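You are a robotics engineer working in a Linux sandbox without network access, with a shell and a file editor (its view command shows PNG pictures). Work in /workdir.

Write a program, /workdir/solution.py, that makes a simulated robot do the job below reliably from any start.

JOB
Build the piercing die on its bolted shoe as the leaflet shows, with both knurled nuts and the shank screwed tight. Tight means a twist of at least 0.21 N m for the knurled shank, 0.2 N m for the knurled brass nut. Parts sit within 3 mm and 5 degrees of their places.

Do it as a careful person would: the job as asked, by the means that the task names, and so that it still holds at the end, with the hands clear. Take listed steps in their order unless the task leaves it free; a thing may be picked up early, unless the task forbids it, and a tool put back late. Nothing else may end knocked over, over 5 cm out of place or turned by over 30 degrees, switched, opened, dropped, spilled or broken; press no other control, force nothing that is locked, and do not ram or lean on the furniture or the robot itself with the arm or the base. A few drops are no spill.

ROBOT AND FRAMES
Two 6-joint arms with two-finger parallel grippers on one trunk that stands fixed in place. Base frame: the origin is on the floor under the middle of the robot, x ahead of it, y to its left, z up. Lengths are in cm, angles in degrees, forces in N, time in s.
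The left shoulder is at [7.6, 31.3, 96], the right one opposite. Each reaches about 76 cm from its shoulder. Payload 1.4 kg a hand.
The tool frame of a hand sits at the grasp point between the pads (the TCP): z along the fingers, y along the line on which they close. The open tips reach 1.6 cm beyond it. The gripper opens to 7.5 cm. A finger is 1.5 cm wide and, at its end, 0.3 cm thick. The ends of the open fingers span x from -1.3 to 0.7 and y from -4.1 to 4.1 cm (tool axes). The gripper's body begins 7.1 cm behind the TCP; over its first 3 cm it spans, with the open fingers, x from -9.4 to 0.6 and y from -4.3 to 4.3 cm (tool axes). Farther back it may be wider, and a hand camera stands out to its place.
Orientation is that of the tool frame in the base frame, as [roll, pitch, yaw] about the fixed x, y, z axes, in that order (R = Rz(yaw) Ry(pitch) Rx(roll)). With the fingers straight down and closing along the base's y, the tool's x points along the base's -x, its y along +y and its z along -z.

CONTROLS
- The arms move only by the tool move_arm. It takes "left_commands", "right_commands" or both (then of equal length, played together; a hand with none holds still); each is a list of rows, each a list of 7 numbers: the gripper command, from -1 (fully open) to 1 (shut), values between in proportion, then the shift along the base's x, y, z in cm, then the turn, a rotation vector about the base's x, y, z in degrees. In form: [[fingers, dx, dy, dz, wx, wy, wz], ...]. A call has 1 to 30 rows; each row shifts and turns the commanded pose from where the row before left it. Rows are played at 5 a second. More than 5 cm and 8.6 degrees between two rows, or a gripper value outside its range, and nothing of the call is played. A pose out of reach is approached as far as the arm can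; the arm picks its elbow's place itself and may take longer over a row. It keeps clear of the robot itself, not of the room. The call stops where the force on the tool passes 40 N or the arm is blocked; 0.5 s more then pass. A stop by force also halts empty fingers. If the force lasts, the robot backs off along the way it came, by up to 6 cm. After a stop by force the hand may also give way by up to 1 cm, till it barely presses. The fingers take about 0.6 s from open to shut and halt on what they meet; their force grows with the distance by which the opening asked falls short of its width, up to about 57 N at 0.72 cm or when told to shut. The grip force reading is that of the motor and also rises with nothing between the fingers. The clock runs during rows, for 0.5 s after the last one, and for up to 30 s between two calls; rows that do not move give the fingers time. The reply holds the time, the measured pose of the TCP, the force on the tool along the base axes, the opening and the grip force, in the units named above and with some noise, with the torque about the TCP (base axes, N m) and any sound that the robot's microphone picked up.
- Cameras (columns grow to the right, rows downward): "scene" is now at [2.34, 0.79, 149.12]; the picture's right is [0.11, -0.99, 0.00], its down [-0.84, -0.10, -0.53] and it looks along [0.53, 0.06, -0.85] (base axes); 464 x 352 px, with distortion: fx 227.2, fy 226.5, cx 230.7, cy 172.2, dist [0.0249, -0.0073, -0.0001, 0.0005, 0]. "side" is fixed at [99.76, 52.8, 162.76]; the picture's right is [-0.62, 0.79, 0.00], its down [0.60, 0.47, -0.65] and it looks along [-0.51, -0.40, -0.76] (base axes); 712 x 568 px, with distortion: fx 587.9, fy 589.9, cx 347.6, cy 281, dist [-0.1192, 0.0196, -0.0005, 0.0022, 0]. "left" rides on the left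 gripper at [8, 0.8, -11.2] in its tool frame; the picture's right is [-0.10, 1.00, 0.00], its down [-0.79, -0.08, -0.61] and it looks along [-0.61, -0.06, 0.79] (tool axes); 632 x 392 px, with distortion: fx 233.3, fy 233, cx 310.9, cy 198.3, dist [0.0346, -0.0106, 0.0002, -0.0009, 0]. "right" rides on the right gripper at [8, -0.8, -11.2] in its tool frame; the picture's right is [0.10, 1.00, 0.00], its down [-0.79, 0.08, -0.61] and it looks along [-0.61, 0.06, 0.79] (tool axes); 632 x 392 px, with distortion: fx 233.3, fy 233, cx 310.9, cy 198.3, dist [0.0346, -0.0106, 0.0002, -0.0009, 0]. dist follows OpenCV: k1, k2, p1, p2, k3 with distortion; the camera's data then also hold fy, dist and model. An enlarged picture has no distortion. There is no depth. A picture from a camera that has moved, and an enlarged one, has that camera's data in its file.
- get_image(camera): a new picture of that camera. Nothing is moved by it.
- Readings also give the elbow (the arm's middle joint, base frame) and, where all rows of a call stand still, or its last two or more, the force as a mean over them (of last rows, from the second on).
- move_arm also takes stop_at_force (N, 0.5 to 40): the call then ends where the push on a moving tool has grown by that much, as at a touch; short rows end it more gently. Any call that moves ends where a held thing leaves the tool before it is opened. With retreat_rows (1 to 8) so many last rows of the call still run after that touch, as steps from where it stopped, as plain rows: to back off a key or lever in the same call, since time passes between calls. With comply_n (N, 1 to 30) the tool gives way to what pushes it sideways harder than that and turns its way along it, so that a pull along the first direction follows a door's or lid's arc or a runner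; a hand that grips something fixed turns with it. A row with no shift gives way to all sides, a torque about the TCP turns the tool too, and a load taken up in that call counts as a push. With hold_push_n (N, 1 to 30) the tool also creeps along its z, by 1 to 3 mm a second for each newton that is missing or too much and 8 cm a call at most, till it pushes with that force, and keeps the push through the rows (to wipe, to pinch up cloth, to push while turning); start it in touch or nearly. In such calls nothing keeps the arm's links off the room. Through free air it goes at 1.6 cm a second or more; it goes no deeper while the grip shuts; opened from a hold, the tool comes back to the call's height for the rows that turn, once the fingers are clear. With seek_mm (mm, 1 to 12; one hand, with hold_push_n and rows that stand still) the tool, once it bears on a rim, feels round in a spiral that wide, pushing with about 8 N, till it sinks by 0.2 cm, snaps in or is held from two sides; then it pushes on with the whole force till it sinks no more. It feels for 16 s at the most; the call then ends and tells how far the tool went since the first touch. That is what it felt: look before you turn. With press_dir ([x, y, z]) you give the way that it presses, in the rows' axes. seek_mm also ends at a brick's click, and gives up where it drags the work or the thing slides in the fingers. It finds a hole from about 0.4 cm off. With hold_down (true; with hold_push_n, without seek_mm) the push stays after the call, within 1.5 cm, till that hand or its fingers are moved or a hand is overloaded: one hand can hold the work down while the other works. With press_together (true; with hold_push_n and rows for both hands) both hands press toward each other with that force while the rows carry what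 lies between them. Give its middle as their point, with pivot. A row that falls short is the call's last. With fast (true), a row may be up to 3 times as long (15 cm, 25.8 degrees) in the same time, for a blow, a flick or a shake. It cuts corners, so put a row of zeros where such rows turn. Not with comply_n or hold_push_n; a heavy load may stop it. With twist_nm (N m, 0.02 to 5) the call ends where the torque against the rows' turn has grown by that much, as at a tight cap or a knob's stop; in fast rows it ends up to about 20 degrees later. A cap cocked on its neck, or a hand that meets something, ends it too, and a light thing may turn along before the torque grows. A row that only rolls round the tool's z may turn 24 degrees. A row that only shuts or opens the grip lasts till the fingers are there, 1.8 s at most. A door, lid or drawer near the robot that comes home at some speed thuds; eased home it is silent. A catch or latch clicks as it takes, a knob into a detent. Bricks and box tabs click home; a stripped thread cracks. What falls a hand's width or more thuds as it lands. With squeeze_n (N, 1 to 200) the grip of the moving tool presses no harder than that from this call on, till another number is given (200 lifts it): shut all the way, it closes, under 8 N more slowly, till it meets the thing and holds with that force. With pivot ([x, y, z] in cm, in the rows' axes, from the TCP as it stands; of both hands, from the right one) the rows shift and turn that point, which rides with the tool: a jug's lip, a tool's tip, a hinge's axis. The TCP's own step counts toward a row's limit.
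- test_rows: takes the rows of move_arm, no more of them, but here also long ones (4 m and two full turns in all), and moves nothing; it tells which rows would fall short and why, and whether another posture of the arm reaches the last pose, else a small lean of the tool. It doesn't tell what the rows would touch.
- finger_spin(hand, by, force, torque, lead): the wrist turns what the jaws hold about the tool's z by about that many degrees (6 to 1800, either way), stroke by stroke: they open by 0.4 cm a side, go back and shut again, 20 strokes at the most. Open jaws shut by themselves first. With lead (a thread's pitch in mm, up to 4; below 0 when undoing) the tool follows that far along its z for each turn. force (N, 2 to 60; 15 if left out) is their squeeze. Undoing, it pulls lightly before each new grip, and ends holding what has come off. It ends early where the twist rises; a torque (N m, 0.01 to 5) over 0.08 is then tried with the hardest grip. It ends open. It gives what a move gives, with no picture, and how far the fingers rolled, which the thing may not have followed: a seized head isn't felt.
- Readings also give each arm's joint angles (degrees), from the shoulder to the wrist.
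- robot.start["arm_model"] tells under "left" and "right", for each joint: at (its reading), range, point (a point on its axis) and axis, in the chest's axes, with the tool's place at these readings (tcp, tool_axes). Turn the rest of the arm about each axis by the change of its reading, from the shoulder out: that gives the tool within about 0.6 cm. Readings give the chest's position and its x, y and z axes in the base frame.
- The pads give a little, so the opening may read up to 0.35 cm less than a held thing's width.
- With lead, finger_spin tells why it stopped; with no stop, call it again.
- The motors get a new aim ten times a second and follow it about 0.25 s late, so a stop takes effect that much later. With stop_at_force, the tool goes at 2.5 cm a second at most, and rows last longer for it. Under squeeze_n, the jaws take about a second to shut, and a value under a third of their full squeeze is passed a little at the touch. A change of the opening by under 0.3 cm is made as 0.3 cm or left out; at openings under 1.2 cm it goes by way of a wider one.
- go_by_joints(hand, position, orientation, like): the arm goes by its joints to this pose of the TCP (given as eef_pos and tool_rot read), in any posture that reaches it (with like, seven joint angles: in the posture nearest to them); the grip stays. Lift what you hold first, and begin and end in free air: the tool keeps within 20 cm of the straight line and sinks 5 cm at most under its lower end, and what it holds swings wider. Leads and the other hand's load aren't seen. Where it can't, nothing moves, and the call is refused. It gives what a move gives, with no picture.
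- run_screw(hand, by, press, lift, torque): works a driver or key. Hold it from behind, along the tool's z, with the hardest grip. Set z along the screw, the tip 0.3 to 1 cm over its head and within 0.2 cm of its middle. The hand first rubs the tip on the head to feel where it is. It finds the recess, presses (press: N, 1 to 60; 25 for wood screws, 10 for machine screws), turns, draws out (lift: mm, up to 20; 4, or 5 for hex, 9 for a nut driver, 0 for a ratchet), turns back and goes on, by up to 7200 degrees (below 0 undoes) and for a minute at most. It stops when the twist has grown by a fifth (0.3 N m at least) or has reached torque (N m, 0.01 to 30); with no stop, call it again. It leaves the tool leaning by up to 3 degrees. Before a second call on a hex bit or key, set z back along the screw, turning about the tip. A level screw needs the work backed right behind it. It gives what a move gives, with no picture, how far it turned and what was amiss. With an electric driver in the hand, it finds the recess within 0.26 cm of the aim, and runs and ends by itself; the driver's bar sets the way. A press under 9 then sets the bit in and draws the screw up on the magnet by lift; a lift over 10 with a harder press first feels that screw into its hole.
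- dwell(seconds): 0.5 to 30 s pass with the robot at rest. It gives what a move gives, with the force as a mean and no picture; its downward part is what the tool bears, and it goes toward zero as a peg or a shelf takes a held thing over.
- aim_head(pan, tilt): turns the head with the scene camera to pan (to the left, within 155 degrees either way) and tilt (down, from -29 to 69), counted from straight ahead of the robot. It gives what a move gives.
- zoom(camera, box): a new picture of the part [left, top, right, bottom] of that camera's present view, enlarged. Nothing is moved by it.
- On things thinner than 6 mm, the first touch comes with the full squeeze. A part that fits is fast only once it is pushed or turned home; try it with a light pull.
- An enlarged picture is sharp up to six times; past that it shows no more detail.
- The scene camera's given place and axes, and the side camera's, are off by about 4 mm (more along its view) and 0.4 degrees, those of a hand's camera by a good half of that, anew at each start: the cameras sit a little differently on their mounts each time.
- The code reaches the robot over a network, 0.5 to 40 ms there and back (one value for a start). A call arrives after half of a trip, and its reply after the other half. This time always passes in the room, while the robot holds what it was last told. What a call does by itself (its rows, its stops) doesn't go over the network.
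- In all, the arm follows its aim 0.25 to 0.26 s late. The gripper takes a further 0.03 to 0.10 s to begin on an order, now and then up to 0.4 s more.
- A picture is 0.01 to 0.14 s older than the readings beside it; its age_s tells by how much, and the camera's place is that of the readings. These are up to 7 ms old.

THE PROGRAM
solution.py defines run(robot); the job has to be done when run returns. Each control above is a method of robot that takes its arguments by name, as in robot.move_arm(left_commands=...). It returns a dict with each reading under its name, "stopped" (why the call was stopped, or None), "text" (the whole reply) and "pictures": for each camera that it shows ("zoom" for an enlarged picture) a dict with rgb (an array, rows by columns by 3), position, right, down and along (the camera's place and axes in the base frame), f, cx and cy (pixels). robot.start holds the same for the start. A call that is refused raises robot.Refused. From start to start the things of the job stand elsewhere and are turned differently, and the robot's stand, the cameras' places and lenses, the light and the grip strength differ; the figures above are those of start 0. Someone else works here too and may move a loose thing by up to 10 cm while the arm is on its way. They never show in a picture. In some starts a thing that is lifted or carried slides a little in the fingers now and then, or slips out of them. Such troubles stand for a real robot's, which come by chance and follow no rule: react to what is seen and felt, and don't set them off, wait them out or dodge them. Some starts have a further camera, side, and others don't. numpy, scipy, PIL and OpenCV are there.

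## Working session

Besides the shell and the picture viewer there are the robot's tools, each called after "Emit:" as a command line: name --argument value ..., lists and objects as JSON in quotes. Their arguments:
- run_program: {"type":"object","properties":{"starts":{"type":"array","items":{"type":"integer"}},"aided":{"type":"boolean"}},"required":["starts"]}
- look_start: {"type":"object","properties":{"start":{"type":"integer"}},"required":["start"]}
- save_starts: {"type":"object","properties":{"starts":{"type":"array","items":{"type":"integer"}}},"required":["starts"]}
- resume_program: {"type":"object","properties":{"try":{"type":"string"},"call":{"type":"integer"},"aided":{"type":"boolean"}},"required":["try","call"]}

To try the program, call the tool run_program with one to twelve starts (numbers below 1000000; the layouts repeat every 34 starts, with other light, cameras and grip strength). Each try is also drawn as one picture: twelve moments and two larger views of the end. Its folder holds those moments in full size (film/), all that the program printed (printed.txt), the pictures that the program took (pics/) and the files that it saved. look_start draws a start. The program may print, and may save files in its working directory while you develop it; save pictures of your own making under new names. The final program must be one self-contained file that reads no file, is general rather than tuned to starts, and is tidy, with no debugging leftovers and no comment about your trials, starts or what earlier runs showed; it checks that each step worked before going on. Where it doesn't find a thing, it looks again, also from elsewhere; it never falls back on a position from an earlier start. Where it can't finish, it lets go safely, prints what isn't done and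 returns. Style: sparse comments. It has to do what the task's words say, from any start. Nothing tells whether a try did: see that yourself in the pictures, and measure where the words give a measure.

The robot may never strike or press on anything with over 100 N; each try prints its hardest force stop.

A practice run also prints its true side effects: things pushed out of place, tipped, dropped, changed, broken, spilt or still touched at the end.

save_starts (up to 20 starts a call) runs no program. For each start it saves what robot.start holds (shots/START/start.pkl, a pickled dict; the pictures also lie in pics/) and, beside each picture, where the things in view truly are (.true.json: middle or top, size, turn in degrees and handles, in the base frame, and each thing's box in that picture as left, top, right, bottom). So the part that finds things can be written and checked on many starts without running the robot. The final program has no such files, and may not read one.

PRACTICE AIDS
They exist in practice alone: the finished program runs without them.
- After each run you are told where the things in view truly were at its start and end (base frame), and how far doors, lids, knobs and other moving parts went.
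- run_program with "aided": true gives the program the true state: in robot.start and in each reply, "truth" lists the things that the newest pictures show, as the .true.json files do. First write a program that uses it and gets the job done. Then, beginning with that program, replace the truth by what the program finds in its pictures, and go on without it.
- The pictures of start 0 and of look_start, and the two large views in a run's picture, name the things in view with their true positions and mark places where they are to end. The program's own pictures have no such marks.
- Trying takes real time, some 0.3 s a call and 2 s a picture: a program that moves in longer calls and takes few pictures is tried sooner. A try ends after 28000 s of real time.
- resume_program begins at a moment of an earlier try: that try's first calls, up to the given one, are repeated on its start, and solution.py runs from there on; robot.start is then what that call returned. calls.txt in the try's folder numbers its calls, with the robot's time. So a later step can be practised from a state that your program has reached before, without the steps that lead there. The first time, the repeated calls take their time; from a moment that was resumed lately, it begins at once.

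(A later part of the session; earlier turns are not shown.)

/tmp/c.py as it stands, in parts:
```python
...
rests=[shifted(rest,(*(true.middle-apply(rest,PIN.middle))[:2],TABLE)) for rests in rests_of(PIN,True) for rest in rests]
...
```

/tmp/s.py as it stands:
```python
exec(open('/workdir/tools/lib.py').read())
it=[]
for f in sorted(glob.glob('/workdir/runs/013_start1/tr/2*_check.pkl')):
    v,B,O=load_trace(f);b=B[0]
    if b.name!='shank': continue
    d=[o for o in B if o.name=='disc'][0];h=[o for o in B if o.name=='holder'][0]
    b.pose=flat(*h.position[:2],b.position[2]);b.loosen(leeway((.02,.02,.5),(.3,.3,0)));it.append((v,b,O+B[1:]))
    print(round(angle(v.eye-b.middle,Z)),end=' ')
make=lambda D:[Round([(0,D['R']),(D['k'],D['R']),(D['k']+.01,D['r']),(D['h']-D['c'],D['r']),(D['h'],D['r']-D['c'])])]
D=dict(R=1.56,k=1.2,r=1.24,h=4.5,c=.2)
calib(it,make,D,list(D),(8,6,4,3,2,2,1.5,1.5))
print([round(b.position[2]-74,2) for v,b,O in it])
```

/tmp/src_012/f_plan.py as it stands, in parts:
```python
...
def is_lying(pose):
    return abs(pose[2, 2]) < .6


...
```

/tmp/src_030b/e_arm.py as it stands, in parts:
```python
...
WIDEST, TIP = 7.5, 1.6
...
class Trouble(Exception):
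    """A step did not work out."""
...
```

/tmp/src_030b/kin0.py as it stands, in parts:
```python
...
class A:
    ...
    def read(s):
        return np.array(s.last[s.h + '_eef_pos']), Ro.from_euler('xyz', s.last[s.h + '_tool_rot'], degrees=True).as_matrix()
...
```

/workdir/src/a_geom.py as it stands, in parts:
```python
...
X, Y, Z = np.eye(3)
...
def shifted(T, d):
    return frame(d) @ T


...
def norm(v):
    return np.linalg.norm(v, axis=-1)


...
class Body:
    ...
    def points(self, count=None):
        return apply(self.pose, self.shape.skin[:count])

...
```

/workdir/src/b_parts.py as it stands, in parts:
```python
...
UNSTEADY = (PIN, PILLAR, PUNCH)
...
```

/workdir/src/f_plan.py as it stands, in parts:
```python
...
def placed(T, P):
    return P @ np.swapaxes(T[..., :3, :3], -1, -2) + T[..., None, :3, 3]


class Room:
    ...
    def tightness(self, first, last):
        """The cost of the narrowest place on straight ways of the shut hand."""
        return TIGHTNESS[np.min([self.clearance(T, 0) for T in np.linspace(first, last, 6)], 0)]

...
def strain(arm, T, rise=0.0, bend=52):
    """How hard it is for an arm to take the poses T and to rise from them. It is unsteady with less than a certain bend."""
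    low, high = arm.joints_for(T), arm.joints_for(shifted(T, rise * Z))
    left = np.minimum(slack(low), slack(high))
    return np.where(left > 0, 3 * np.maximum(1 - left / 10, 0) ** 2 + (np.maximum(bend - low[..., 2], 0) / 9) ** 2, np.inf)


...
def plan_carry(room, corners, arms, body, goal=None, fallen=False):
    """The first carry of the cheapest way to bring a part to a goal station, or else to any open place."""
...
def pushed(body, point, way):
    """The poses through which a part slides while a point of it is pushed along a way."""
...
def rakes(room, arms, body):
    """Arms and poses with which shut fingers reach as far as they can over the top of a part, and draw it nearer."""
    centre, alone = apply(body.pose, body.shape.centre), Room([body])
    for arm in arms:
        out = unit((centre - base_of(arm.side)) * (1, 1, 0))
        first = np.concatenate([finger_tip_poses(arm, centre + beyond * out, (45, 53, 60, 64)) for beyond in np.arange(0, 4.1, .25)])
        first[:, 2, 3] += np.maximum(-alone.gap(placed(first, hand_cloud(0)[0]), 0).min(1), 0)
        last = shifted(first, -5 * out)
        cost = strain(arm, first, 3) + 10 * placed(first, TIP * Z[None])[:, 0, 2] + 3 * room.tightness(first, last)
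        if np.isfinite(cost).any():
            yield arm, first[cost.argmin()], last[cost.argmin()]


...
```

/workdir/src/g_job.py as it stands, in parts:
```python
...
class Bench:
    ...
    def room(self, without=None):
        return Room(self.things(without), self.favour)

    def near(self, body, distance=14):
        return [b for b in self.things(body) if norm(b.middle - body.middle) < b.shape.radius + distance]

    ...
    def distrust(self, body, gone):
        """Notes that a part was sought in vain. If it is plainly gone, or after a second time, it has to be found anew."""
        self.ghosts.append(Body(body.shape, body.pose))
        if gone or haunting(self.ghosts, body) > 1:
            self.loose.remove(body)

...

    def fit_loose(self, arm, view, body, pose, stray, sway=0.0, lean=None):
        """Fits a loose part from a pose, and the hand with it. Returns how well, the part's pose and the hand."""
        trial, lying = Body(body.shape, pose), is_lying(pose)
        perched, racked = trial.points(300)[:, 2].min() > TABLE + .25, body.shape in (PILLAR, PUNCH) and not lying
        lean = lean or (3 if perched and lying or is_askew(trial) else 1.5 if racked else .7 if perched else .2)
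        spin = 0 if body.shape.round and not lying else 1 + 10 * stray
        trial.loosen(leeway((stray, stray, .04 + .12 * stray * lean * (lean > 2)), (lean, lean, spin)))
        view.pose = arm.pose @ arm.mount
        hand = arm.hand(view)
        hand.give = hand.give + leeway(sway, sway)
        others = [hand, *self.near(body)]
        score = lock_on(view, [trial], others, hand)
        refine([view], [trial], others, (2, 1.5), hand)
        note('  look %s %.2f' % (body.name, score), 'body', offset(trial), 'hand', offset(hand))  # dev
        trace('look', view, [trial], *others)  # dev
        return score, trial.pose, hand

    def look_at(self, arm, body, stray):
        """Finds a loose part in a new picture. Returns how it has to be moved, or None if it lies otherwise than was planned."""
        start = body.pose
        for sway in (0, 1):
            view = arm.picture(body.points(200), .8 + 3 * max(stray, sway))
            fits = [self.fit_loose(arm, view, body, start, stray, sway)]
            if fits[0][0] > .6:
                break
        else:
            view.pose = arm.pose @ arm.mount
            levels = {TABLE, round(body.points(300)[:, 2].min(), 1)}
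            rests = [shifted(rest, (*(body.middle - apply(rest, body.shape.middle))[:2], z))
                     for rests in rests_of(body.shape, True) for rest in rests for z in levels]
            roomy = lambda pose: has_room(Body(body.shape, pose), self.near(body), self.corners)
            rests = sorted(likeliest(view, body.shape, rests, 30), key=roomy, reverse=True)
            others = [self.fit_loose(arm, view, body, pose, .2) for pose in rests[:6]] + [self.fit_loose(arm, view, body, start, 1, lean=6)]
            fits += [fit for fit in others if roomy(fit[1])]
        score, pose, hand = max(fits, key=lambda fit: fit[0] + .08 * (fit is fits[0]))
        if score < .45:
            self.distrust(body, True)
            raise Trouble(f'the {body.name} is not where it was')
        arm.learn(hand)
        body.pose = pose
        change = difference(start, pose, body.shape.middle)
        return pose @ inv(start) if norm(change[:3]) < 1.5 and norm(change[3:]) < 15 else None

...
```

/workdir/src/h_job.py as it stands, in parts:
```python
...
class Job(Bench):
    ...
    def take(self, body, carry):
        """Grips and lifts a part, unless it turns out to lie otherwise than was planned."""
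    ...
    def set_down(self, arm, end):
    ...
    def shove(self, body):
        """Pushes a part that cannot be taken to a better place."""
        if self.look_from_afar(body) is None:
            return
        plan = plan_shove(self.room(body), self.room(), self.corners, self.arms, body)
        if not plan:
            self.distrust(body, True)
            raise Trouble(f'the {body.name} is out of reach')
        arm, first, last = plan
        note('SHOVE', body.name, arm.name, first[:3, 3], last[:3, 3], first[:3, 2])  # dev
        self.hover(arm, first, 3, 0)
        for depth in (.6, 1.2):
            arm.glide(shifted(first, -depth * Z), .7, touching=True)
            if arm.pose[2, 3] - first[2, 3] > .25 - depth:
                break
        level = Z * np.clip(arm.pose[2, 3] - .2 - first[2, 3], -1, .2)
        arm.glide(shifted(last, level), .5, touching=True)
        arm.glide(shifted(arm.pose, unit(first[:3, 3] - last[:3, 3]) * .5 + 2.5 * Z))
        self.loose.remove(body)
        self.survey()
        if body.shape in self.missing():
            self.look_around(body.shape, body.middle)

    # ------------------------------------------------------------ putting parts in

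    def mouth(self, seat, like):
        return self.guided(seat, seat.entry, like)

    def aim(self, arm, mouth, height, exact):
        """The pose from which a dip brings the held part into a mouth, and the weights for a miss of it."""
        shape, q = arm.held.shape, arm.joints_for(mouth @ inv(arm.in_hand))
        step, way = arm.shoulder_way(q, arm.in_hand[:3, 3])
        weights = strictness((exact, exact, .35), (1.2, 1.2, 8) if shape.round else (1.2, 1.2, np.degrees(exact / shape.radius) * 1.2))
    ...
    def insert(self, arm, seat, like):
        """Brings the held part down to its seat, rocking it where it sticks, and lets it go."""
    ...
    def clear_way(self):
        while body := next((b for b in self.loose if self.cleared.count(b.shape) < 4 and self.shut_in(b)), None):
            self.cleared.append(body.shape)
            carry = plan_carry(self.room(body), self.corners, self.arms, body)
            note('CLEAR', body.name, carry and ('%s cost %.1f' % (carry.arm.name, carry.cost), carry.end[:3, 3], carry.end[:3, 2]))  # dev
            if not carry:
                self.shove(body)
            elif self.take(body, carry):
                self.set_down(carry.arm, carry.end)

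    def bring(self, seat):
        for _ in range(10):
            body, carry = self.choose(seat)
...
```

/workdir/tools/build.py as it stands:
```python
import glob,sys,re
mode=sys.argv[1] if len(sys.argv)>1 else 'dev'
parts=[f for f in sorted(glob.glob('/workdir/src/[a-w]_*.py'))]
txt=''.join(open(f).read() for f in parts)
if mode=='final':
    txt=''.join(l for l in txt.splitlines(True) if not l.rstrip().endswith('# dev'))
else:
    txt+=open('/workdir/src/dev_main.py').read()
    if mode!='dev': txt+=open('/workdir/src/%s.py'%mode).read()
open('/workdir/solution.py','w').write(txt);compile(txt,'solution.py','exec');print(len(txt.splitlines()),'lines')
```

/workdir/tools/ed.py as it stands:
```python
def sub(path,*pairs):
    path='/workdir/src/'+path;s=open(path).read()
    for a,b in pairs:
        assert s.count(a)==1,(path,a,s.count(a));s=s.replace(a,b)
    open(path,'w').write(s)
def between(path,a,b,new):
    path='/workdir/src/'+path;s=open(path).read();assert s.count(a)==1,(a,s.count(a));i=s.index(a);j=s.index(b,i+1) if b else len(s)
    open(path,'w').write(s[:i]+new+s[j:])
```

View /workdir/pics/m.png

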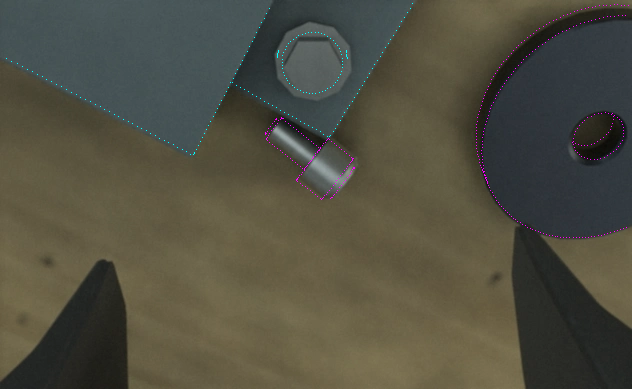

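```bash
cd /workdir; cat > /tmp/e.py <<'E'
exec(open('/workdir/tools/ed.py').read())
sub('g_job.py',('pose, stray, sway=0.0, lean=None):','pose, stray, sway=0.0, lean=None, spin=None):'),
('else 1 + 10 * stray\n','else spin or 1 + 10 * stray\n'),
('''            others = [self.fit_loose(arm, view, body, pose, .2) for pose in rests[:6]] + [self.fit_loose(arm, view, body, start, 1, lean=6)]
''','''            others = [self.fit_loose(arm, view, body, pose, .2, spin=min(10, 15 / body.shape.radius)) for pose in rests[:6]]
            others.append(self.fit_loose(arm, view, body, start, 1, lean=6))
'''))
E
python3 /tmp/e.py; head -n -8 /tmp/c.py > /tmp/c3.py; python3 /tmp/c3.py runs/031_start29/tr/0184_look.pkl runs/031_start29/tr/0249_look.pkl runs/031_start97/tr/0152_look.pkl runs/031_start29/tr/0269_look.pkl runs/031_start29/tr/0214_look.pkl 2>&1| cut -c1-100
```

```text
runs/031_start29/tr/0184_look.pkl [40.56 -4.43 75.05] [ 0. -0.  1.]
  look pin 0.23 body [ 0.65  0.4   0.   -0.   -0.   -0.  ] hand [-2.1  -1.27 -0.15 -0.08  0.23 -0.01
  look pin 0.16 body [ 0.38  0.24 -0.   -0.    0.    0.  ] hand [-2.29 -1.41  0.77  0.06  0.21 -0.01
  look pin 0.37 body [-0.   -0.   -0.    0.41 -0.08 -4.46] hand [ 0.11  0.01  0.13 -0.05 -0.    0.05
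  look pin 0.31 body [ 0.01  0.02 -0.    0.4   0.51  6.19] hand [-0.22 -0.59  0.21 -0.12 -0.05 -0.09
  look pin 0.25 body [-0.01 -0.   -0.    0.    0.   -4.66] hand [ 0.2   0.12  0.59  0.01 -0.07  0.05
  look pin 0.25 body [ 0.07 -0.04 -0.    0.01 -0.01  0.  ] hand [-2.05  1.02  0.37 -0.3   0.46  0.1 
  look pin 0.23 body [-0.01 -0.   -0.   -0.   -0.   -8.49] hand [0.24 0.02 0.49 0.03 0.11 0.1 ]
  look pin 0.24 body [ 0.    0.    0.   -0.59  0.03 -1.8 ] hand [-0.14 -0.11 -0.37  0.07  0.01  0.02
  look pin 0.44 body [ 1.27  0.73  0.3  -2.98  5.73 -0.03] hand [-1.47 -0.83 -0.59  0.01 -0.04  0.02
the pin is not where it was
runs/031_start29/tr/0249_look.pkl [40.96 -3.92 74.6 ] [-0.19 -0.98 -0.  ]
  look pin 0.34 body [ 0.02  0.01 -0.   -0.01  0.    9.06] hand [-0.08 -0.04  0.81  0.18 -0.   -0.25
  look pin 0.36 body [ 0.   -0.01 -0.   -0.01  0.    8.85] hand [-0.02  0.06  0.48  0.69 -0.03 -0.42
  look pin 0.34 body [ 0.01  0.01 -0.01 -0.22 -1.17  7.89] hand [-0.24 -0.27  0.72 -0.04  0.24 -0.11
  look pin 0.65 body [ 0.    0.   -0.   -1.04  0.23  5.42] hand [-0.04 -0.06  0.12  0.14 -0.02 -0.07
  look pin 0.36 body [-0.    0.    0.    0.12 -0.37  3.11] hand [ 0.01 -0.02 -0.04 -0.02  0.06 -0.04
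  look pin 0.65 body [  0.     0.    -0.    -1.04  -0.22 -12.7 ] hand [-0.14 -0.09  0.11  0.13  0.07
  look pin 0.28 body [-0.    0.01  0.    0.    0.   18.92] hand [ 0.02 -0.41 -0.02 -0.11 -0.12 -0.27
  look pin 0.32 body [ 0.   -0.   -0.    0.    0.   -6.21] hand [-0.01  0.05  0.02  0.01 -0.05  0.09
  look pin 0.64 body [ -0.02  -0.07  -0.07 -14.17   1.75   5.97] hand [ 0.02  0.08  0.14  0.56 -0.07
  -> [40.86 -4.25 74.54] [-0.09 -0.96  0.26] 2.360499858856201
runs/031_start97/tr/0152_look.pkl [41.7  -3.79 74.6 ] [-0.18 -0.98  0.  ]
  look pin 0.33 body [-0.05 -0.03 -0.   -0.01  0.    8.39] hand [ 0.17  0.09  0.4   0.32 -0.07 -0.23
  look pin 0.34 body [ 0.    0.01 -0.   -0.    0.    8.35] hand [-0.   -0.06  0.73  0.07 -0.02 -0.4 
  look pin 0.33 body [-0.01 -0.01  0.01  0.02 -2.28  1.66] hand [ 0.33  0.26 -0.91  0.06  0.26 -0.02
  look pin 0.32 body [-0.01  0.01  0.   -0.19 -1.15  4.93] hand [ 0.17 -0.38 -0.43 -0.09  0.13 -0.07
  look pin 0.58 body [ 0.    0.   -0.   -1.11  0.24  5.93] hand [-0.08 -0.07  0.13  0.15 -0.01 -0.08
  look pin 0.32 body [  0.03  -0.     0.     0.41  -0.36 -14.78] hand [-0.76  0.01 -0.19 -0.05  0.28
  look pin 0.27 body [-0.01  0.01  0.   -0.   -0.01 11.01] hand [ 0.3  -0.39 -0.65 -0.1   0.33 -0.16
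  look pin 0.32 body [-0.   -0.    0.01 -0.08 -0.08 -3.16] hand [ 0.14  0.11 -0.67  0.05 -0.01  0.05
  look pin 0.41 body [ 0.06  0.03 -0.28 -9.11  1.31  3.51] hand [-0.07 -0.03  0.59  0.34 -0.04 -0.04
  -> [41.48 -4.06 74.54] [-0.08 -0.96  0.26] 2.5036120414733887
Traceback (most recent call last):
  File "/tmp/c3.py", line 12, in <module>
    job=Job.__new__(Job);job.corners=corners;job.shoe=[o for o in oth if o.shape is SHOE][0];job.bui
                                                      ~~~~~~~~~~~~~~~~~~~~~~~~~~~~~~~~~~~^^^
IndexError: list index out of range
```

```bash
cd /workdir; cat > /tmp/e.py <<'E'
exec(open('/workdir/tools/ed.py').read())
sub('f_plan.py',('''        last = shifted(first, -5 * out)
        cost = strain(arm, first, 3) + 10 * placed(first, TIP * Z[None])[:, 0, 2] + 3 * room.tightness(first, last)
''','''        last, over = shifted(first, -5 * out), placed(first, TIP * Z[None])[:, 0, 2] - body.points()[:, 2].max()
        cost = strain(arm, first, 3) + np.where(over < .8, 10 * over, np.inf) + 3 * room.tightness(first, last)
'''))
sub('h_job.py',('''        if not plan:
            self.distrust(body, True)
            raise Trouble(f'the {body.name} is out of reach')
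        arm, first, last = plan
''','''        if not plan:
            return self.make_room(body)
        arm, first, last = plan
'''),('''    # ------------------------------------------------------------ putting parts in
''','''    def make_room(self, body):
        """Moves the nearest loose neighbour away from a part that can be neither taken nor pushed."""
        for other in sorted(self.near(body, 9), key=lambda b: norm(b.middle - body.middle)):
            if other in self.loose and (other.shape not in UNSTEADY or is_lying(other.pose)):
                carry = plan_carry(self.room(other), self.corners, self.arms, other)
                if carry:
                    return self.move_aside(other, carry)
        self.distrust(body, True)
        raise Trouble(f'the {body.name} is out of reach')

    def move_aside(self, body, carry):
        if self.take(body, carry):
            self.set_down(carry.arm, carry.end)

    # ------------------------------------------------------------ putting parts in
'''),('''            if not carry:
                self.shove(body)
            elif self.take(body, carry):
                self.set_down(carry.arm, carry.end)
''','''            if carry:
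                self.move_aside(body, carry)
            else:
                self.shove(body)
'''),('''            if self.take(body, carry):
                if carry.final:
                    return self.insert(carry.arm, seat, carry.end)
                self.set_down(carry.arm, carry.end)
''','''            if not carry.final:
                self.move_aside(body, carry)
            elif self.take(body, carry):
                return self.insert(carry.arm, seat, carry.end)
'''))
E
python3 /tmp/e.py; cat /tmp/g95.py /tmp/p27.py | head -70; grep -n "SHOVE\|SHANK" runs/031_start95/log.txt runs/031_start27/log.txt runs/029_start*/log.txt | cut -c1-200
```

```text
__name__='x'
exec(open('/tmp/p27.py').read())
job=scene(len(SEATS)-1)
sh=job.loose[0]; print(sh.name, sh.middle, sh.axis)
def widths(G):
    # the opening at which the fingers first touch the part
    P=apply(inv(G),SHANK.skin)
    ins=(P[:,0]<.65)&(P[:,0]>Finger.back(P[:,2]))&(P[:,2]<1.6)
    return np.ptp(P[ins,1])
for x,yaw in ((72.5,-60),(71.5,-60),(70,-55),(68,-50),(66,-45),(64,-40),(62,-35)):
    T=flat(0,0,TABLE,yaw)@SHANK.lying
    if T[1,2]>0: T=flat(0,0,TABLE,yaw+180)@SHANK.lying
    T[:2,3]+=np.array([x,-36.3])-apply(T,SHANK.middle)[:2]; sh.pose=T
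    body,c=job.choose(SEATS[-1])
    if not c: print(x,'none'); continue
    g=c.start@c.grasp
    st=start_station(job.room(sh),job.arms,sh,grasps_of(SHANK,True)).cost.min()
    print(x,sh.axis,'cost %.1f start %.1f'%(c.cost,st),'z',g[:3,2],'y',g[:3,1],'eye',apply(g,EYE),'q',c.arm.joints_for(g),'w %.2f'%widths(c.grasp),'tip',apply(c.grasp,TIP*Z))
print([ (round(heading((-G[2,2],G[0,2]))),round(widths(G),2)) for G in grasps_of(SHANK,True)][:70])
exec(open('/workdir/tools/lib.py').read())
np.set_printoptions(precision=2,suppress=True,linewidth=200)
class R: start=pickle.load(open('/workdir/shots/0/start.pkl','rb'))
def scene(upto=8, nut=None):
    known,corners=pickle.load(open('/tmp/known27.pkl','rb'))
    job=Job(R); B=[Body(SH[n],T) for n,T in known]
    job.corners=corners; job.shoe=next(b for b in B if b.shape is SHOE)
    job.fixtures=[b for b in B if b.shape in (LEAFLET,RACK)]; job.loose=[b for b in B if b.shape.grip]
    for a in job.arms: a.q=a.home.copy()
    for seat in SEATS[:upto]:
        b=next(b for b in job.loose if b.shape is seat.shape); job.loose.remove(b); b.pose=job.seat_pose(seat); job.built[seat]=b
    return job
if __name__=='__main__':
  job=scene()
  for att in (0,2,3,4,5,6):
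    job.favour = turn(Z * 140 * att) @ X * (att > 1)
    t=time.time();body,c=job.choose(SEATS[8])
    if not c: print(att,'none');continue
    g=c.start@c.grasp
    print(att,body.position,'cost %.1f'%c.cost,c.arm.name,'final',c.final,'tool z',g[:3,2],'x',g[:3,0],'eye',apply(g,EYE),'clear',job.room(body).clearance(g[None],3.6),'hid',job.room(body).hidden(shifted(g,2*Z)[None],apply(g,Z)),'q',c.arm.joints_for(g),'%.1fs'%(time.time()-t))
runs/031_start95/log.txt:41:36 56 SHANK at [ 78.99 -36.83  75.46] [ 0.48 -0.87 -0.1 ] None
runs/031_start95/log.txt:42:36 56 SHOVE shank right [ 78.95 -36.66  77.45] [ 73.97 -36.2   77.45] [ 0.9  -0.08 -0.44]
runs/031_start95/log.txt:51:61 82 SHANK at [ 78.59 -36.99  75.46] [ 0.49 -0.87 -0.1 ] None
runs/031_start95/log.txt:52:61 82 SHOVE shank right [ 78.55 -36.82  77.45] [ 73.57 -36.35  77.45] [ 0.89 -0.08 -0.44]
runs/031_start95/log.txt:61:85 112 SHANK at [ 77.24 -37.85  75.46] [ 0.55 -0.83 -0.1 ] None
runs/031_start95/log.txt:62:85 112 SHOVE shank right [ 78.23 -37.8   77.05] [ 73.26 -37.26  77.05] [ 0.86 -0.09 -0.5 ]
runs/031_start95/log.txt:71:109 141 SHANK at [ 75.72 -38.54  75.46] [ 0.58 -0.81 -0.1 ] None
runs/031_start95/log.txt:74:111 153 SHOVE shank right [ 74.38 -38.03  78.03] [ 69.41 -37.44  78.03] [ 0.79 -0.09 -0.6 ]
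runs/031_start95/log.txt:83:135 172 SHANK at [ 75.76 -38.56  75.46] [ 0.58 -0.8  -0.1 ] None
runs/031_start95/log.txt:86:137 184 SHOVE shank right [ 74.41 -38.14  78.04] [ 69.44 -37.55  78.04] [ 0.79 -0.09 -0.6 ]
runs/031_start95/log.txt:95:161 203 SHANK at [ 75.09 -39.09  75.46] [ 0.57 -0.82 -0.1 ] None
runs/031_start95/log.txt:98:163 215 SHOVE shank right [ 74.74 -38.79  77.97] [ 69.78 -38.16  77.97] [ 0.79 -0.1  -0.6 ]
runs/031_start95/log.txt:107:187 234 SHANK at [ 75.05 -39.09  75.46] [ 0.56 -0.82 -0.1 ] None
runs/031_start95/log.txt:110:189 246 SHOVE shank right [ 74.71 -38.79  77.98] [ 69.75 -38.15  77.98] [ 0.79 -0.1  -0.6 ]
runs/031_start95/log.txt:119:213 264 SHANK at [ 74.28 -39.5   75.46] [ 0.52 -0.85 -0.1 ] None
runs/031_start95/log.txt:122:215 275 SHOVE shank right [ 74.94 -39.26  77.48] [ 69.99 -38.59  77.48] [ 0.79 -0.11 -0.6 ]
runs/031_start95/log.txt:131:239 294 SHANK at [ 72.26 -40.39  75.46] [ 0.62 -0.78 -0.1 ] None
runs/031_start95/log.txt:134:241 306 SHOVE shank right [ 74.48 -40.58  79.07] [ 69.54 -39.81  79.07] [ 0.89 -0.14 -0.44]
runs/031_start95/log.txt:144:266 324 SHANK at [ 72.26 -40.4   75.46] [ 0.61 -0.78 -0.1 ] None
runs/031_start95/log.txt:147:268 337 SHOVE shank right [ 74.44 -40.57  79.06] [ 69.5  -39.81  79.06] [ 0.89 -0.14 -0.44]
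runs/031_start95/log.txt:161:312 365 SHANK at [ 71.89 -40.55  75.46] [ 0.64 -0.76 -0.1 ] None
runs/031_start95/log.txt:164:314 373 SHOVE shank right [ 74.24 -40.67  79.06] [ 69.3  -39.9   79.06] [ 0.89 -0.14 -0.44]
runs/031_start95/log.txt:174:339 391 SHANK at [ 71.87 -40.54  75.46] [ 0.64 -0.76 -0.1 ] None
runs/031_start95/log.txt:177:341 403 SHOVE shank right [ 74.02 -40.48  79.06] [ 69.08 -39.72  79.06] [ 0.89 -0.14 -0.44]
runs/031_start95/log.txt:186:365 421 SHANK at [ 71.87 -40.54  75.46] [ 0.64 -0.76 -0.1 ] None
runs/031_start95/log.txt:189:367 434 SHOVE shank right [ 74.01 -40.68  79.06] [ 69.07 -39.91  79.06] [ 0.89 -0.14 -0.44]
runs/031_start95/log.txt:199:392 452 SHANK at [ 71.87 -40.54  75.46] [ 0.64 -0.76 -0.1 ] None
runs/031_start95/log.txt:202:394 466 SHOVE shank right [ 73.79 -40.61  79.06] [ 68.85 -39.83  79.06] [ 0.89 -0.14 -0.44]
runs/031_start95/log.txt:212:419 484 SHANK at [ 71.83 -40.52  75.46] [ 0.64 -0.76 -0.1 ] None
runs/031_start95/log.txt:215:421 496 SHOVE shank right [ 73.75 -40.54  79.06] [ 68.81 -39.77  79.06] [ 0.89 -0.14 -0.44]
runs/031_start95/log.txt:225:446 515 SHANK at [ 71.84 -40.53  75.46] [ 0.64 -0.76 -0.1 ] None
runs/031_start95/log.txt:228:448 528 SHOVE shank right [ 73.48 -40.57  79.06] [ 68.54 -39.8   79.06] [ 0.89 -0.14 -0.44]
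runs/031_start95/log.txt:238:473 546 SHANK at [ 71.84 -40.53  75.46] [ 0.63 -0.77 -0.1 ] None
runs/031_start95/log.txt:241:475 559 SHOVE shank right [ 74.28 -40.66  78.04] [ 69.34 -39.89  78.04] [ 0.86 -0.13 -0.5 ]
runs/031_start95/log.txt:250:499 576 SHANK at [ 71.12 -41.01  75.46] [ 0.64 -0.76 -0.1 ] None
runs/031_start95/log.txt:253:501 588 SHOVE shank right [ 73.04 -41.16  79.06] [ 68.11 -40.34  79.06] [ 0.89 -0.15 -0.44]
runs/031_start95/log.txt:263:526 607 SHANK at [ 71.15 -41.    75.46] [ 0.65 -0.75 -0.1 ] None
runs/031_start95/log.txt:266:528 620 SHOVE shank right [ 72.82 -41.03  79.06] [ 67.88 -40.22  79.06] [ 0.89 -0.15 -0.44]
runs/031_start95/log.txt:276:553 638 SHANK at [ 71.13 -41.01  75.46] [ 0.64 -0.76 -0.1 ] None
runs/031_start95/log.txt:279:555 651 SHOVE shank right [ 72.55 -41.01  79.06] [ 67.62 -40.2   79.06] [ 0.89 -0.15 -0.44]
runs/031_start27/log.txt:41:36 56 SHANK at [ 78.45 -36.93  75.46] [ 0.48 -0.87 -0.1 ] None
runs/031_start27/log.txt:42:36 56 SHOVE shank right [ 78.41 -36.76  77.46] [ 73.43 -36.29  77.46] [ 0.89 -0.08 -0.44]
runs/031_start27/log.txt:51:61 82 SHANK at [ 78.06 -37.1   75.46] [ 0.51 -0.86 -0.1 ] None
runs/031_start27/log.txt:52:61 82 SHOVE shank right [ 78.01 -36.93  77.46] [ 73.04 -36.45  77.46] [ 0.89 -0.09 -0.44]
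runs/031_start27/log.txt:61:85 112 SHANK at [ 77.45 -37.55  75.46] [ 0.55 -0.83 -0.1 ] None
runs/031_start27/log.txt:62:85 112 SHOVE shank right [ 77.94 -37.44  77.24] [ 72.97 -36.93  77.24] [ 0.86 -0.09 -0.5 ]
runs/031_start27/log.txt:71:109 141 SHANK at [ 75.95 -38.27  75.46] [ 0.61 -0.79 -0.1 ] None
runs/031_start27/log.txt:74:111 155 SHOVE shank right [ 77.28 -38.16  77.18] [ 72.32 -37.59  77.18] [ 0.86 -0.1  -0.5 ]
runs/031_start27/log.txt:83:135 176 SHANK at [ 73.97 -38.78  75.46] [ 0.62 -0.78 -0.1 ] None
runs/031_start27/log.txt:86:137 188 SHOVE shank right [ 75.38 -38.82  77.11] [ 70.42 -38.19  77.11] [ 0.79 -0.1  -0.6 ]
runs/031_start27/log.txt:95:161 208 SHANK at [ 72.12 -39.72  75.46] [ 0.64 -0.76 -0.1 ] None
runs/031_start27/log.txt:98:163 222 SHOVE shank right [ 73.82 -39.85  79.07] [ 68.87 -39.13  79.07] [ 0.89 -0.13 -0.44]
runs/031_start27/log.txt:108:188 240 SHANK at [ 72.16 -39.51  75.46] [ 0.63 -0.77 -0.1 ] None
runs/031_start27/log.txt:111:190 253 SHOVE shank right [ 73.17 -39.51  77.7 ] [ 68.22 -38.81  77.7 ] [ 0.7  -0.1  -0.71]
runs/031_start27/log.txt:120:214 273 SHANK at [ 70.58 -40.41  75.46] [ 0.78 -0.62 -0.1 ] None
runs/031_start27/log.txt:129:236 295 SHANK at [ 70.62 -40.44  75.46] [ 0.78 -0.62 -0.1 ] None
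runs/031_start27/log.txt:140:260 334 SHANK at [ 80.87 -54.33  75.46] [ 0.32  0.94 -0.1 ] None
runs/031_start27/log.txt:161:287 373 SHANK at [ 70.59 -40.43  75.46] [ 0.79 -0.61 -0.11] None
runs/031_start27/log.txt:172:311 398 SHANK at [ 81.97 -26.68  75.46] [ 0.09 -0.99 -0.1 ] None
runs/031_start27/log.txt:193:338 438 SHANK at [ 70.6  -40.41  75.46] [ 0.79 -0.61 -0.11] None
runs/029_start27/log.txt:40:36 53 SHANK at [ 78.44 -36.93  75.46] [ 0.48 -0.87 -0.1 ] None
runs/029_start27/log.txt:41:36 53 SHOVE shank right [ 78.4  -36.75  77.46] [ 72.43 -36.2   77.46] [ 0.89 -0.08 -0.44]
runs/029_start27/log.txt:49:61 79 SHANK at [ 78.73 -36.73  75.46] [ 0.46 -0.88 -0.1 ] None
runs/029_start27/log.txt:50:61 79 SHOVE shank right [ 78.2  -36.5   77.67] [ 72.22 -35.97  77.67] [ 0.9  -0.08 -0.44]
runs/029_start27/log.txt:58:85 108 SHANK at [ 78.08 -37.12  75.46] [ 0.5  -0.86 -0.1 ] None
runs/029_start27/log.txt:59:85 108 SHOVE shank right [ 78.78 -37.02  77.18] [ 72.81 -36.44  77.18] [ 0.89 -0.09 -0.44]
runs/029_start27/log.txt:67:109 138 SHANK at [ 76.79 -38.    75.46] [ 0.57 -0.82 -0.1 ] None
runs/029_start27/log.txt:70:111 152 SHOVE shank right [ 77.67 -37.85  77.13] [ 71.7  -37.2   77.13] [ 0.86 -0.09 -0.5 ]
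runs/029_start27/log.txt:78:135 174 SHANK at [ 75.15 -38.6   75.46] [ 0.6  -0.79 -0.1 ] None
runs/029_start27/log.txt:81:137 187 SHOVE shank right [ 74.33 -42.89  75.72] [ 74.33 -35.39  75.72] [ 0.79 -0.12 -0.6 ]
runs/029_start27/log.txt:89:161 205 SHANK at [ 76.97 -35.96  75.46] [ 0.18 -0.98 -0.1 ] None
runs/029_start27/log.txt:92:163 220 SHOVE shank right [ 78.13 -35.84  77.25] [ 72.15 -35.36  77.25] [ 0.86 -0.07 -0.5 ]
runs/029_start27/log.txt:100:187 241 SHANK at [ 74.66 -36.45  75.46] [ 0.26 -0.96 -0.1 ] None
runs/029_start27/log.txt:103:189 252 SHOVE shank right [ 74.92 -40.39  75.72] [ 71.17 -33.9   75.72] [ 0.79 -0.1  -0.6 ]
runs/029_start27/log.txt:111:213 273 SHANK at [ 74.01 -31.47  75.46] [-0.2  -0.97 -0.1 ] None
runs/029_start27/log.txt:114:216 287 SHOVE shank right [ 71.95 -27.26  75.72] [ 74.45 -31.59  75.72] [ 0.8   0.01 -0.6 ]
runs/029_start27/log.txt:122:240 308 SHANK at [ 77.93 -34.15  75.46] [-0.58 -0.81 -0.1 ] None
runs/029_start27/log.txt:123:240 308 SHOVE shank right [ 78.61 -34.01  77.88] [ 72.62 -33.68  77.88] [ 0.9  -0.05 -0.44]
runs/029_start27/log.txt:131:265 338 SHANK at [ 76.48 -33.33  75.46] [-0.48 -0.87 -0.1 ] None
runs/029_start27/log.txt:134:267 351 SHOVE shank right [ 75.95 -36.68  75.72] [ 72.65 -30.97  75.72] [ 0.8  -0.06 -0.6 ]
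runs/029_start61/log.txt:40:34 54 SHANK at [ 79.39 -36.84  75.46] [ 0.48 -0.87 -0.1 ] None
runs/029_start61/log.txt:41:34 54 SHOVE shank right [ 79.35 -36.67  77.45] [ 73.37 -36.12  77.45] [ 0.9  -0.08 -0.44]
runs/029_start61/log.txt:49:57 80 SHANK at [ 78.95 -37.    75.46] [ 0.47 -0.88 -0.1 ] None
runs/029_start61/log.txt:50:57 80 SHOVE shank right [ 78.92 -36.82  77.46] [ 72.94 -36.26  77.46] [ 0.89 -0.08 -0.44]
runs/029_start61/log.txt:58:79 109 SHANK at [ 78.31 -37.42  75.46] [ 0.53 -0.84 -0.1 ] None
runs/029_start61/log.txt:59:79 109 SHOVE shank right [ 78.51 -37.28  77.36] [ 72.54 -36.68  77.36] [ 0.89 -0.09 -0.44]
runs/029_start61/log.txt:67:101 137 SHANK at [ 76.98 -38.32  75.46] [ 0.58 -0.81 -0.1 ] None
runs/029_start61/log.txt:70:103 151 SHOVE shank right [ 77.96 -38.15  77.04] [ 72.   -37.47  77.04] [ 0.86 -0.1  -0.5 ]
runs/029_start61/log.txt:78:125 172 SHANK at [ 75.15 -38.8   75.46] [ 0.6  -0.79 -0.1 ] None
runs/029_start61/log.txt:81:127 184 SHOVE shank right [ 74.32 -43.01  75.73] [ 74.32 -38.01  75.73] [ 0.79 -0.12 -0.6 ]
runs/029_start61/log.txt:89:149 203 SHANK at [ 75.11 -36.86  75.46] [ 0.74 -0.66 -0.1 ] None
runs/029_start61/log.txt:92:151 215 SHOVE shank right [ 74.35 -32.14  75.43] [ 71.85 -36.47  75.43] [ 0.8  -0.05 -0.6 ]
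runs/029_start61/log.txt:100:173 236 SHANK at [ 74.26 -40.66  75.46] [ 0.98 -0.19 -0.1 ] 26.308856943756552
```

```bash
cd /workdir; python3 tools/build.py x_try; time timeout 560 python3 tools/fake.py 3; tail -3 /tmp/fake_start3/log.txt; grep -c TROUBLE /tmp/fake_start3/log.txt
```

```text
2562 lines
3 t 919 pics 223 calls 654
653 913   HOLDER off [0.03 0.01 0.1 ]
654 919       move [-1 -1  1  1  0  1] lag [-0.09  0.16 -0.12  0.02  0.   -0.  ] bias [ 0.03 -0.11  0.02  0.02  0.01 -0.  ] play [0.24 1.14 0.39 0.44 0.42 0.38] e 100 shift [ 0.02 -0.02  0.02  0.03 -0.05 -0.01] 
The die is built, with both nuts and the shank tight.
0
real	0m29.600s
user	0m47.988s
sys	0m0.898s
```

```bash
cd /workdir; python3 tools/build.py final; python3 -m pyflakes solution.py 2>/dev/null | head; grep -n "note(\|trace(\|checkpoint\|# dev\|open(\|pickle\|traceback" solution.py; sed -n 1,30p solution.py; grep -n "^ *#" solution.py | cut -c1-170; awk 'length>150' solution.py | wc -l; cp solution.py /tmp/final_032.py; rm -rf /tmp/src_032; cp -r src /tmp/src_032; df -h /workdir | tail -1
```

```text
2425 lines
1100:        return np.trace(self.joint_doubt[3:6, 3:6]) > 3
from collections import namedtuple
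from contextlib import suppress
from functools import cached_property, lru_cache, partial

import cv2
import numpy as np
from scipy.linalg import block_diag
from scipy.spatial.transform import Rotation

X, Y, Z = np.eye(3)
TABLE = 74.0


# ---------------------------------------------------------------- frames

def turn(vec):
    return cv2.Rodrigues(np.radians(np.asarray(vec, float)))[0]


def turn_of(R):
    return Rotation.from_matrix(R).as_rotvec(degrees=True)


def frame(p=(0, 0, 0), R=None):
    T = np.eye(4)
    T[:3, 3] = p
    if R is not None:
        T[:3, :3] = R
    return T

14:# ---------------------------------------------------------------- frames
93:# ---------------------------------------------------------------- solids
310:# ---------------------------------------------------------------- the kit
330:# Where a part is held: its width there, the stretch of its axis with that width, and the height of the finger tips;
331:# and where it is pressed: the opening of the fingers, and the height of the face that their tips bear on.
363:# Colours as (log red/green, log green/blue) against the table's wood, and how far they may stray.
373:# Where each part goes on the shoe: its x and z there, the part that guides it in, the level at which that begins,
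374:# and how far above its seat the fingers have to let it go.
392:# The upright faces of the holder: the outward way, the point that counts, and the points at which it may be pushed.
398:# ---------------------------------------------------------------- fitting models to pictures
654:# ---------------------------------------------------------------- finding things
969:# ---------------------------------------------------------------- the arms
971:# Joints: azimuth, shoulder, elbow, wrist pitch, wrist yaw, roll.
979:# The robot's own solution for a pose is vague along this way of the joints, the more the straighter the elbow.
1047:        # The error: offsets of the six joints, a shift of the base, and a shift and turn that hold only nearby.
1053:        # A joint comes to rest at its command plus its bias and sag, short by its play.
1054:        # The doubt is about the commanded pose (a shift, and a turn in the tool's axes), the bias and the play.
1106:    # ------------------------------------------------------------ seeing
1145:    # ------------------------------------------------------------ moving
1184:        # After a move with a nearly straight elbow, the hand takes a while to come to where it is read.
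1300:# ---------------------------------------------------------------- planning
1308:# One carry: the part is taken at the pose `start`, with the tool at `grasp` in its frame, and brought to the pose `end`.
1384:    # The fingers keep off the end on which the part may stand.
1398:    # The camera has to see past the block to the end of the shoe, and both ends of the holder.
1573:    # A far part is raked in if no push makes it takeable, or if it might roll farther off.
1635:    # The foot of a long part is hidden from a camera right above it.
1667:# ---------------------------------------------------------------- the job
1686:        # A pending part is on its seat, but not yet known to be home. Leads are faint finds, and ghosts are those that came to nothing.
1734:    # ------------------------------------------------------------ getting about
1763:    # ------------------------------------------------------------ looking over the table
1781:        # Views of the shoe tell how each arm's readings err.
1838:    # ------------------------------------------------------------ looking closely
2021:    # ------------------------------------------------------------ taking and setting down
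2152:    # ------------------------------------------------------------ putting parts in
2299:    # ------------------------------------------------------------ the steps
2312:        # A part that has fallen onto the assembly goes first.
2364:            # A punch lands on the stripper if the holder is off centre.
2
/dev/vda        252G   12G   70G  14% /
```

Emit:
run_program --starts '[31,32,33,129]'

```text
start 31: the program ran to its end; ended at 1322 s after 858 calls; force stops 0; side effects: none; picture: runs/032_start31/film.png
truly, at the start (base frame, cm): black die block middle [38.1, 13.1, 74.8], turned 56.0 degrees; yellow stripper plate middle [34.2, 36.7, 74.4], turned 90.0 degrees; short locating pin middle [25.8, 26.7, 75.0], turned 115.0 degrees; red punch holder middle [32.6, -11.5, 76.2], turned -68.0 degrees; black backing disc middle [44.3, -33.3, 74.4], turned 11.0 degrees; guide pillar middle [53.8, 37.1, 80.0], turned -87.0 degrees; steel die button middle [74.7, 27.3, 74.8], turned 85.0 degrees; green spacer middle [25.6, 32.2, 74.5], turned -4.0 degrees; blue die spring middle [50.9, -1.3, 76.6], turned 135.0 degrees; brass guide bush middle [51.2, -20.2, 75.2], turned 87.0 degrees; piercing punch middle [54.3, 27.6, 77.2], turned -87.0 degrees; guide pillar middle [54.0, 32.1, 80.0], turned -87.0 degrees; steel die button middle [61.1, 5.6, 74.8], turned 160.0 degrees; green spacer middle [47.6, 10.1, 74.5], turned 128.0 degrees; blue die spring middle [38.2, -50.0, 76.6], turned -30.0 degrees; brass guide bush middle [53.2, -42.6, 75.2], turned 9.0 degrees
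truly, at the end (base frame, cm): black die block middle [44.9, -5.0, 77.2], turned 90.0 degrees; yellow stripper plate middle [45.1, -5.0, 79.4], turned -90.0 degrees; short locating pin middle [45.0, -5.0, 77.8], turned -42.0 degrees; red punch holder middle [45.1, -5.1, 84.6], turned 90.0 degrees; black backing disc middle [45.0, -5.0, 85.0], turned -177.0 degrees; guide pillar middle [45.0, -13.5, 79.8], turned -88.0 degrees; steel die button middle [44.9, -3.5, 77.2], turned -46.0 degrees; green spacer middle [45.0, -9.0, 78.5], turned 67.0 degrees; blue die spring middle [45.2, 3.5, 79.0], turned 77.0 degrees; brass guide bush middle [45.2, 3.5, 82.8], turned 102.0 degrees; piercing punch middle [45.1, -6.7, 81.9], turned 117.0 degrees; guide pillar middle [45.1, 3.5, 79.8], turned -142.0 degrees; steel die button middle [44.9, -6.7, 77.2], turned 91.0 degrees; green spacer middle [45.0, -1.0, 78.5], turned 146.0 degrees; blue die spring middle [44.9, -13.5, 79.0], turned 87.0 degrees; brass guide bush middle [44.9, -13.5, 82.8], turned 51.0 degrees
Trying again: the punch stands 4 mm high
The die is built, with both nuts and the shank tight.

start 32: the program ran to its end; ended at 1441 s after 1063 calls; force stops 0; side effects: none; picture: runs/032_start32/film.png
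truly, at the start (base frame, cm): black die block middle [29.9, -9.5, 74.8], turned -31.0 degrees; yellow stripper plate middle [53.6, 41.7, 74.4], turned -161.0 degrees; short locating pin middle [25.8, 32.2, 75.0], turned 85.0 degrees; red punch holder middle [35.4, -33.5, 76.2], turned 102.0 degrees; black backing disc middle [52.3, -22.9, 74.4], turned -27.0 degrees; guide pillar middle [50.3, 32.8, 80.0], turned -56.0 degrees; steel die button middle [41.8, 25.0, 74.8], turned -67.0 degrees; green spacer middle [31.9, 26.3, 74.5], turned 136.0 degrees; blue die spring middle [56.9, -9.0, 76.6], turned 5.0 degrees; brass guide bush middle [33.3, -52.1, 75.2], turned 98.0 degrees; piercing punch middle [55.7, 25.0, 77.2], turned -56.0 degrees; guide pillar middle [53.2, 28.7, 80.0], turned -56.0 degrees; steel die button middle [52.5, -11.5, 74.8], turned -45.0 degrees; green spacer middle [35.8, 2.1, 74.5], turned -179.0 degrees; blue die spring middle [57.3, -40.0, 76.6], turned 171.0 degrees; brass guide bush middle [47.7, -40.9, 75.2], turned 70.0 degrees
truly, at the end (base frame, cm): black die block middle [44.9, -5.0, 77.2], turned 90.0 degrees; yellow stripper plate middle [45.1, -5.0, 79.4], turned -90.0 degrees; short locating pin middle [44.9, -5.0, 77.8], turned -77.0 degrees; red punch holder middle [35.4, -33.5, 76.2], turned 102.0 degrees; black backing disc middle [52.3, -22.9, 74.4], turned -27.0 degrees; guide pillar middle [50.3, 32.8, 80.0], turned -56.0 degrees; steel die button middle [45.0, -3.4, 77.2], turned -143.0 degrees; green spacer middle [45.0, -1.0, 78.5], turned -152.0 degrees; blue die spring middle [56.4, -16.7, 76.6], turned 4.0 degrees; brass guide bush middle [33.3, -52.1, 75.2], turned 98.0 degrees; piercing punch middle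 [55.7, 25.0, 77.2], turned -56.0 degrees; guide pillar middle [53.2, 28.7, 80.0], turned -56.0 degrees; steel die button middle [45.0, -6.6, 77.2], turned 26.0 degrees; green spacer middle [45.0, -9.0, 78.5], turned -166.0 degrees; blue die spring middle [57.3, -40.0, 76.6], turned 171.0 degrees; brass guide bush middle [47.7, -40.9, 75.2], turned 70.0 degrees
Trying again: the fingers did not get around the button
Trying again: the button did not go in
Trying again: the nut slipped out of the fingers
Trying again: the nut does not run down its thread
Trying again: the nut does not run down its thread
Trying again: the nut does not run down its thread
Trying again: the nut does not run down its thread
Trying again: the nut does not run down its thread
Trying again: the nut does not run down its thread
Trying again: the nut does not run down its thread
Trying again: the nut does not run down its thread
Trying again: the nut does not run down its thread
Stopped: a step failed ten times
Not done: nut, pillar, pillar, spring, spring, bush, bush, holder, punch, punch, disc, shank, centring of the holder

start 33: the program ran to its end; ended at 1298 s after 855 calls; force stops 0; side effects: none; picture: runs/032_start33/film.png
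truly, at the start (base frame, cm): black die block middle [38.6, 51.9, 74.8], turned 146.0 degrees; yellow stripper plate middle [36.9, 38.7, 74.4], turned 52.0 degrees; short locating pin middle [60.9, 11.8, 75.0], turned 115.0 degrees; red punch holder middle [30.9, -23.0, 76.2], turned 103.0 degrees; black backing disc middle [50.3, -42.4, 74.4], turned 119.0 degrees; guide pillar middle [47.9, 38.8, 80.0], turned -82.0 degrees; steel die button middle [30.4, 6.2, 74.8], turned -54.0 degrees; green spacer middle [58.0, 18.3, 74.5], turned -37.0 degrees; blue die spring middle [43.6, -20.8, 76.6], turned -156.0 degrees; brass guide bush middle [43.9, -33.6, 75.2], turned 172.0 degrees; piercing punch middle [49.2, 29.4, 77.2], turned -82.0 degrees; guide pillar middle [48.6, 33.8, 80.0], turned -82.0 degrees; steel die button middle [41.9, 19.8, 74.8], turned 112.0 degrees; green spacer middle [28.6, 10.7, 74.5], turned 140.0 degrees; blue die spring middle [57.4, -12.4, 76.6], turned -154.0 degrees; brass guide bush middle [55.7, 1.8, 75.2], turned 28.0 degrees
truly, at the end (base frame, cm): black die block middle [45.0, 0.0, 77.2], turned 89.0 degrees; yellow stripper plate middle [45.0, 0.1, 79.4], turned -90.0 degrees; short locating pin middle [45.0, 0.0, 77.8], turned 124.0 degrees; red punch holder middle [45.0, 0.0, 84.6], turned -90.0 degrees; black backing disc middle [45.0, 0.0, 85.0], turned 87.0 degrees; guide pillar middle [45.0, 8.5, 79.8], turned -131.0 degrees; steel die button middle [45.0, -1.6, 77.2], turned -34.0 degrees; green spacer middle [45.0, 4.1, 78.5], turned -25.0 degrees; blue die spring middle [44.9, -8.6, 79.0], turned -72.0 degrees; brass guide bush middle [45.0, -8.5, 82.8], turned -77.0 degrees; piercing punch middle [45.1, -1.6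, 81.9], turned 117.0 degrees; guide pillar middle [45.0, -8.5, 79.8], turned 163.0 degrees; steel die button middle [45.0, 1.6, 77.2], turned 15.0 degrees; green spacer middle [45.0, -4.0, 78.5], turned 32.0 degrees; blue die spring middle [45.1, 8.4, 79.0], turned -94.0 degrees; brass guide bush middle [45.1, 8.5, 82.8], turned 86.0 degrees
Trying again: the stripper slipped out of the fingers
The die is built, with both nuts and the shank tight.

start 129: the program ran to its end; ended at 1553 s after 1143 calls; force stops 0; side effects: none; picture: runs/032_start129/film.png
truly, at the start (base frame, cm): black die block middle [40.2, -4.2, 74.8], turned 14.0 degrees; yellow stripper plate middle [44.4, 8.3, 74.4], turned -124.0 degrees; short locating pin middle [47.1, 31.6, 75.0], turned 21.0 degrees; red punch holder middle [35.7, -26.9, 76.2], turned -86.0 degrees; black backing disc middle [44.4, -51.6, 74.4], turned 47.0 degrees; guide pillar middle [54.5, 38.6, 80.0], turned -66.0 degrees; steel die button middle [44.1, 37.3, 74.8], turned 26.0 degrees; green spacer middle [75.6, 45.6, 74.5], turned 95.0 degrees; blue die spring middle [65.4, -39.5, 76.6], turned 38.0 degrees; brass guide bush middle [58.4, -33.2, 75.2], turned 42.0 degrees; piercing punch middle [58.4, 29.9, 77.2], turned -66.0 degrees; guide pillar middle [56.6, 34.0, 80.0], turned -66.0 degrees; steel die button middle [40.8, 45.6, 74.8], turned -40.0 degrees; green spacer middle [37.0, 23.3, 74.5], turned 2.0 degrees; blue die spring middle [43.7, -12.2, 76.6], turned 51.0 degrees; brass guide bush middle [44.0, -33.6, 75.2], turned 34.0 degrees
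truly, at the end (base frame, cm): black die block middle [55.0, 0.1, 77.2], turned -90.0 degrees; yellow stripper plate middle [54.9, 0.0, 79.4], turned 90.0 degrees; short locating pin middle [55.1, 0.1, 77.8], turned 9.0 degrees; red punch holder middle [55.0, 0.0, 84.6], turned -90.0 degrees; black backing disc middle [55.0, 0.0, 85.0], turned -158.0 degrees; guide pillar middle [55.0, 8.5, 79.8], turned -66.0 degrees; steel die button middle [55.0, -1.5, 77.2], turned -48.0 degrees; green spacer middle [55.0, 4.0, 78.5], turned -10.0 degrees; blue die spring middle [55.1, 8.5, 79.0], turned 83.0 degrees; brass guide bush middle [55.0, 8.4, 82.8], turned 90.0 degrees; piercing punch middle [55.0, -1.6, 81.9], turned -69.0 degrees; guide pillar middle [55.0, -8.5, 79.8], turned -168.0 degrees; steel die button middle [55.0, 1.6, 77.2], turned -45.0 degrees; green spacer middle [55.0, -4.0, 78.5], turned -58.0 degrees; blue die spring middle [54.9, -8.6, 79.0], turned -141.0 degrees; brass guide bush middle [55.0, -8.5, 82.8], turned -96.0 degrees
The die is built, with both nuts and the shank tight.
```

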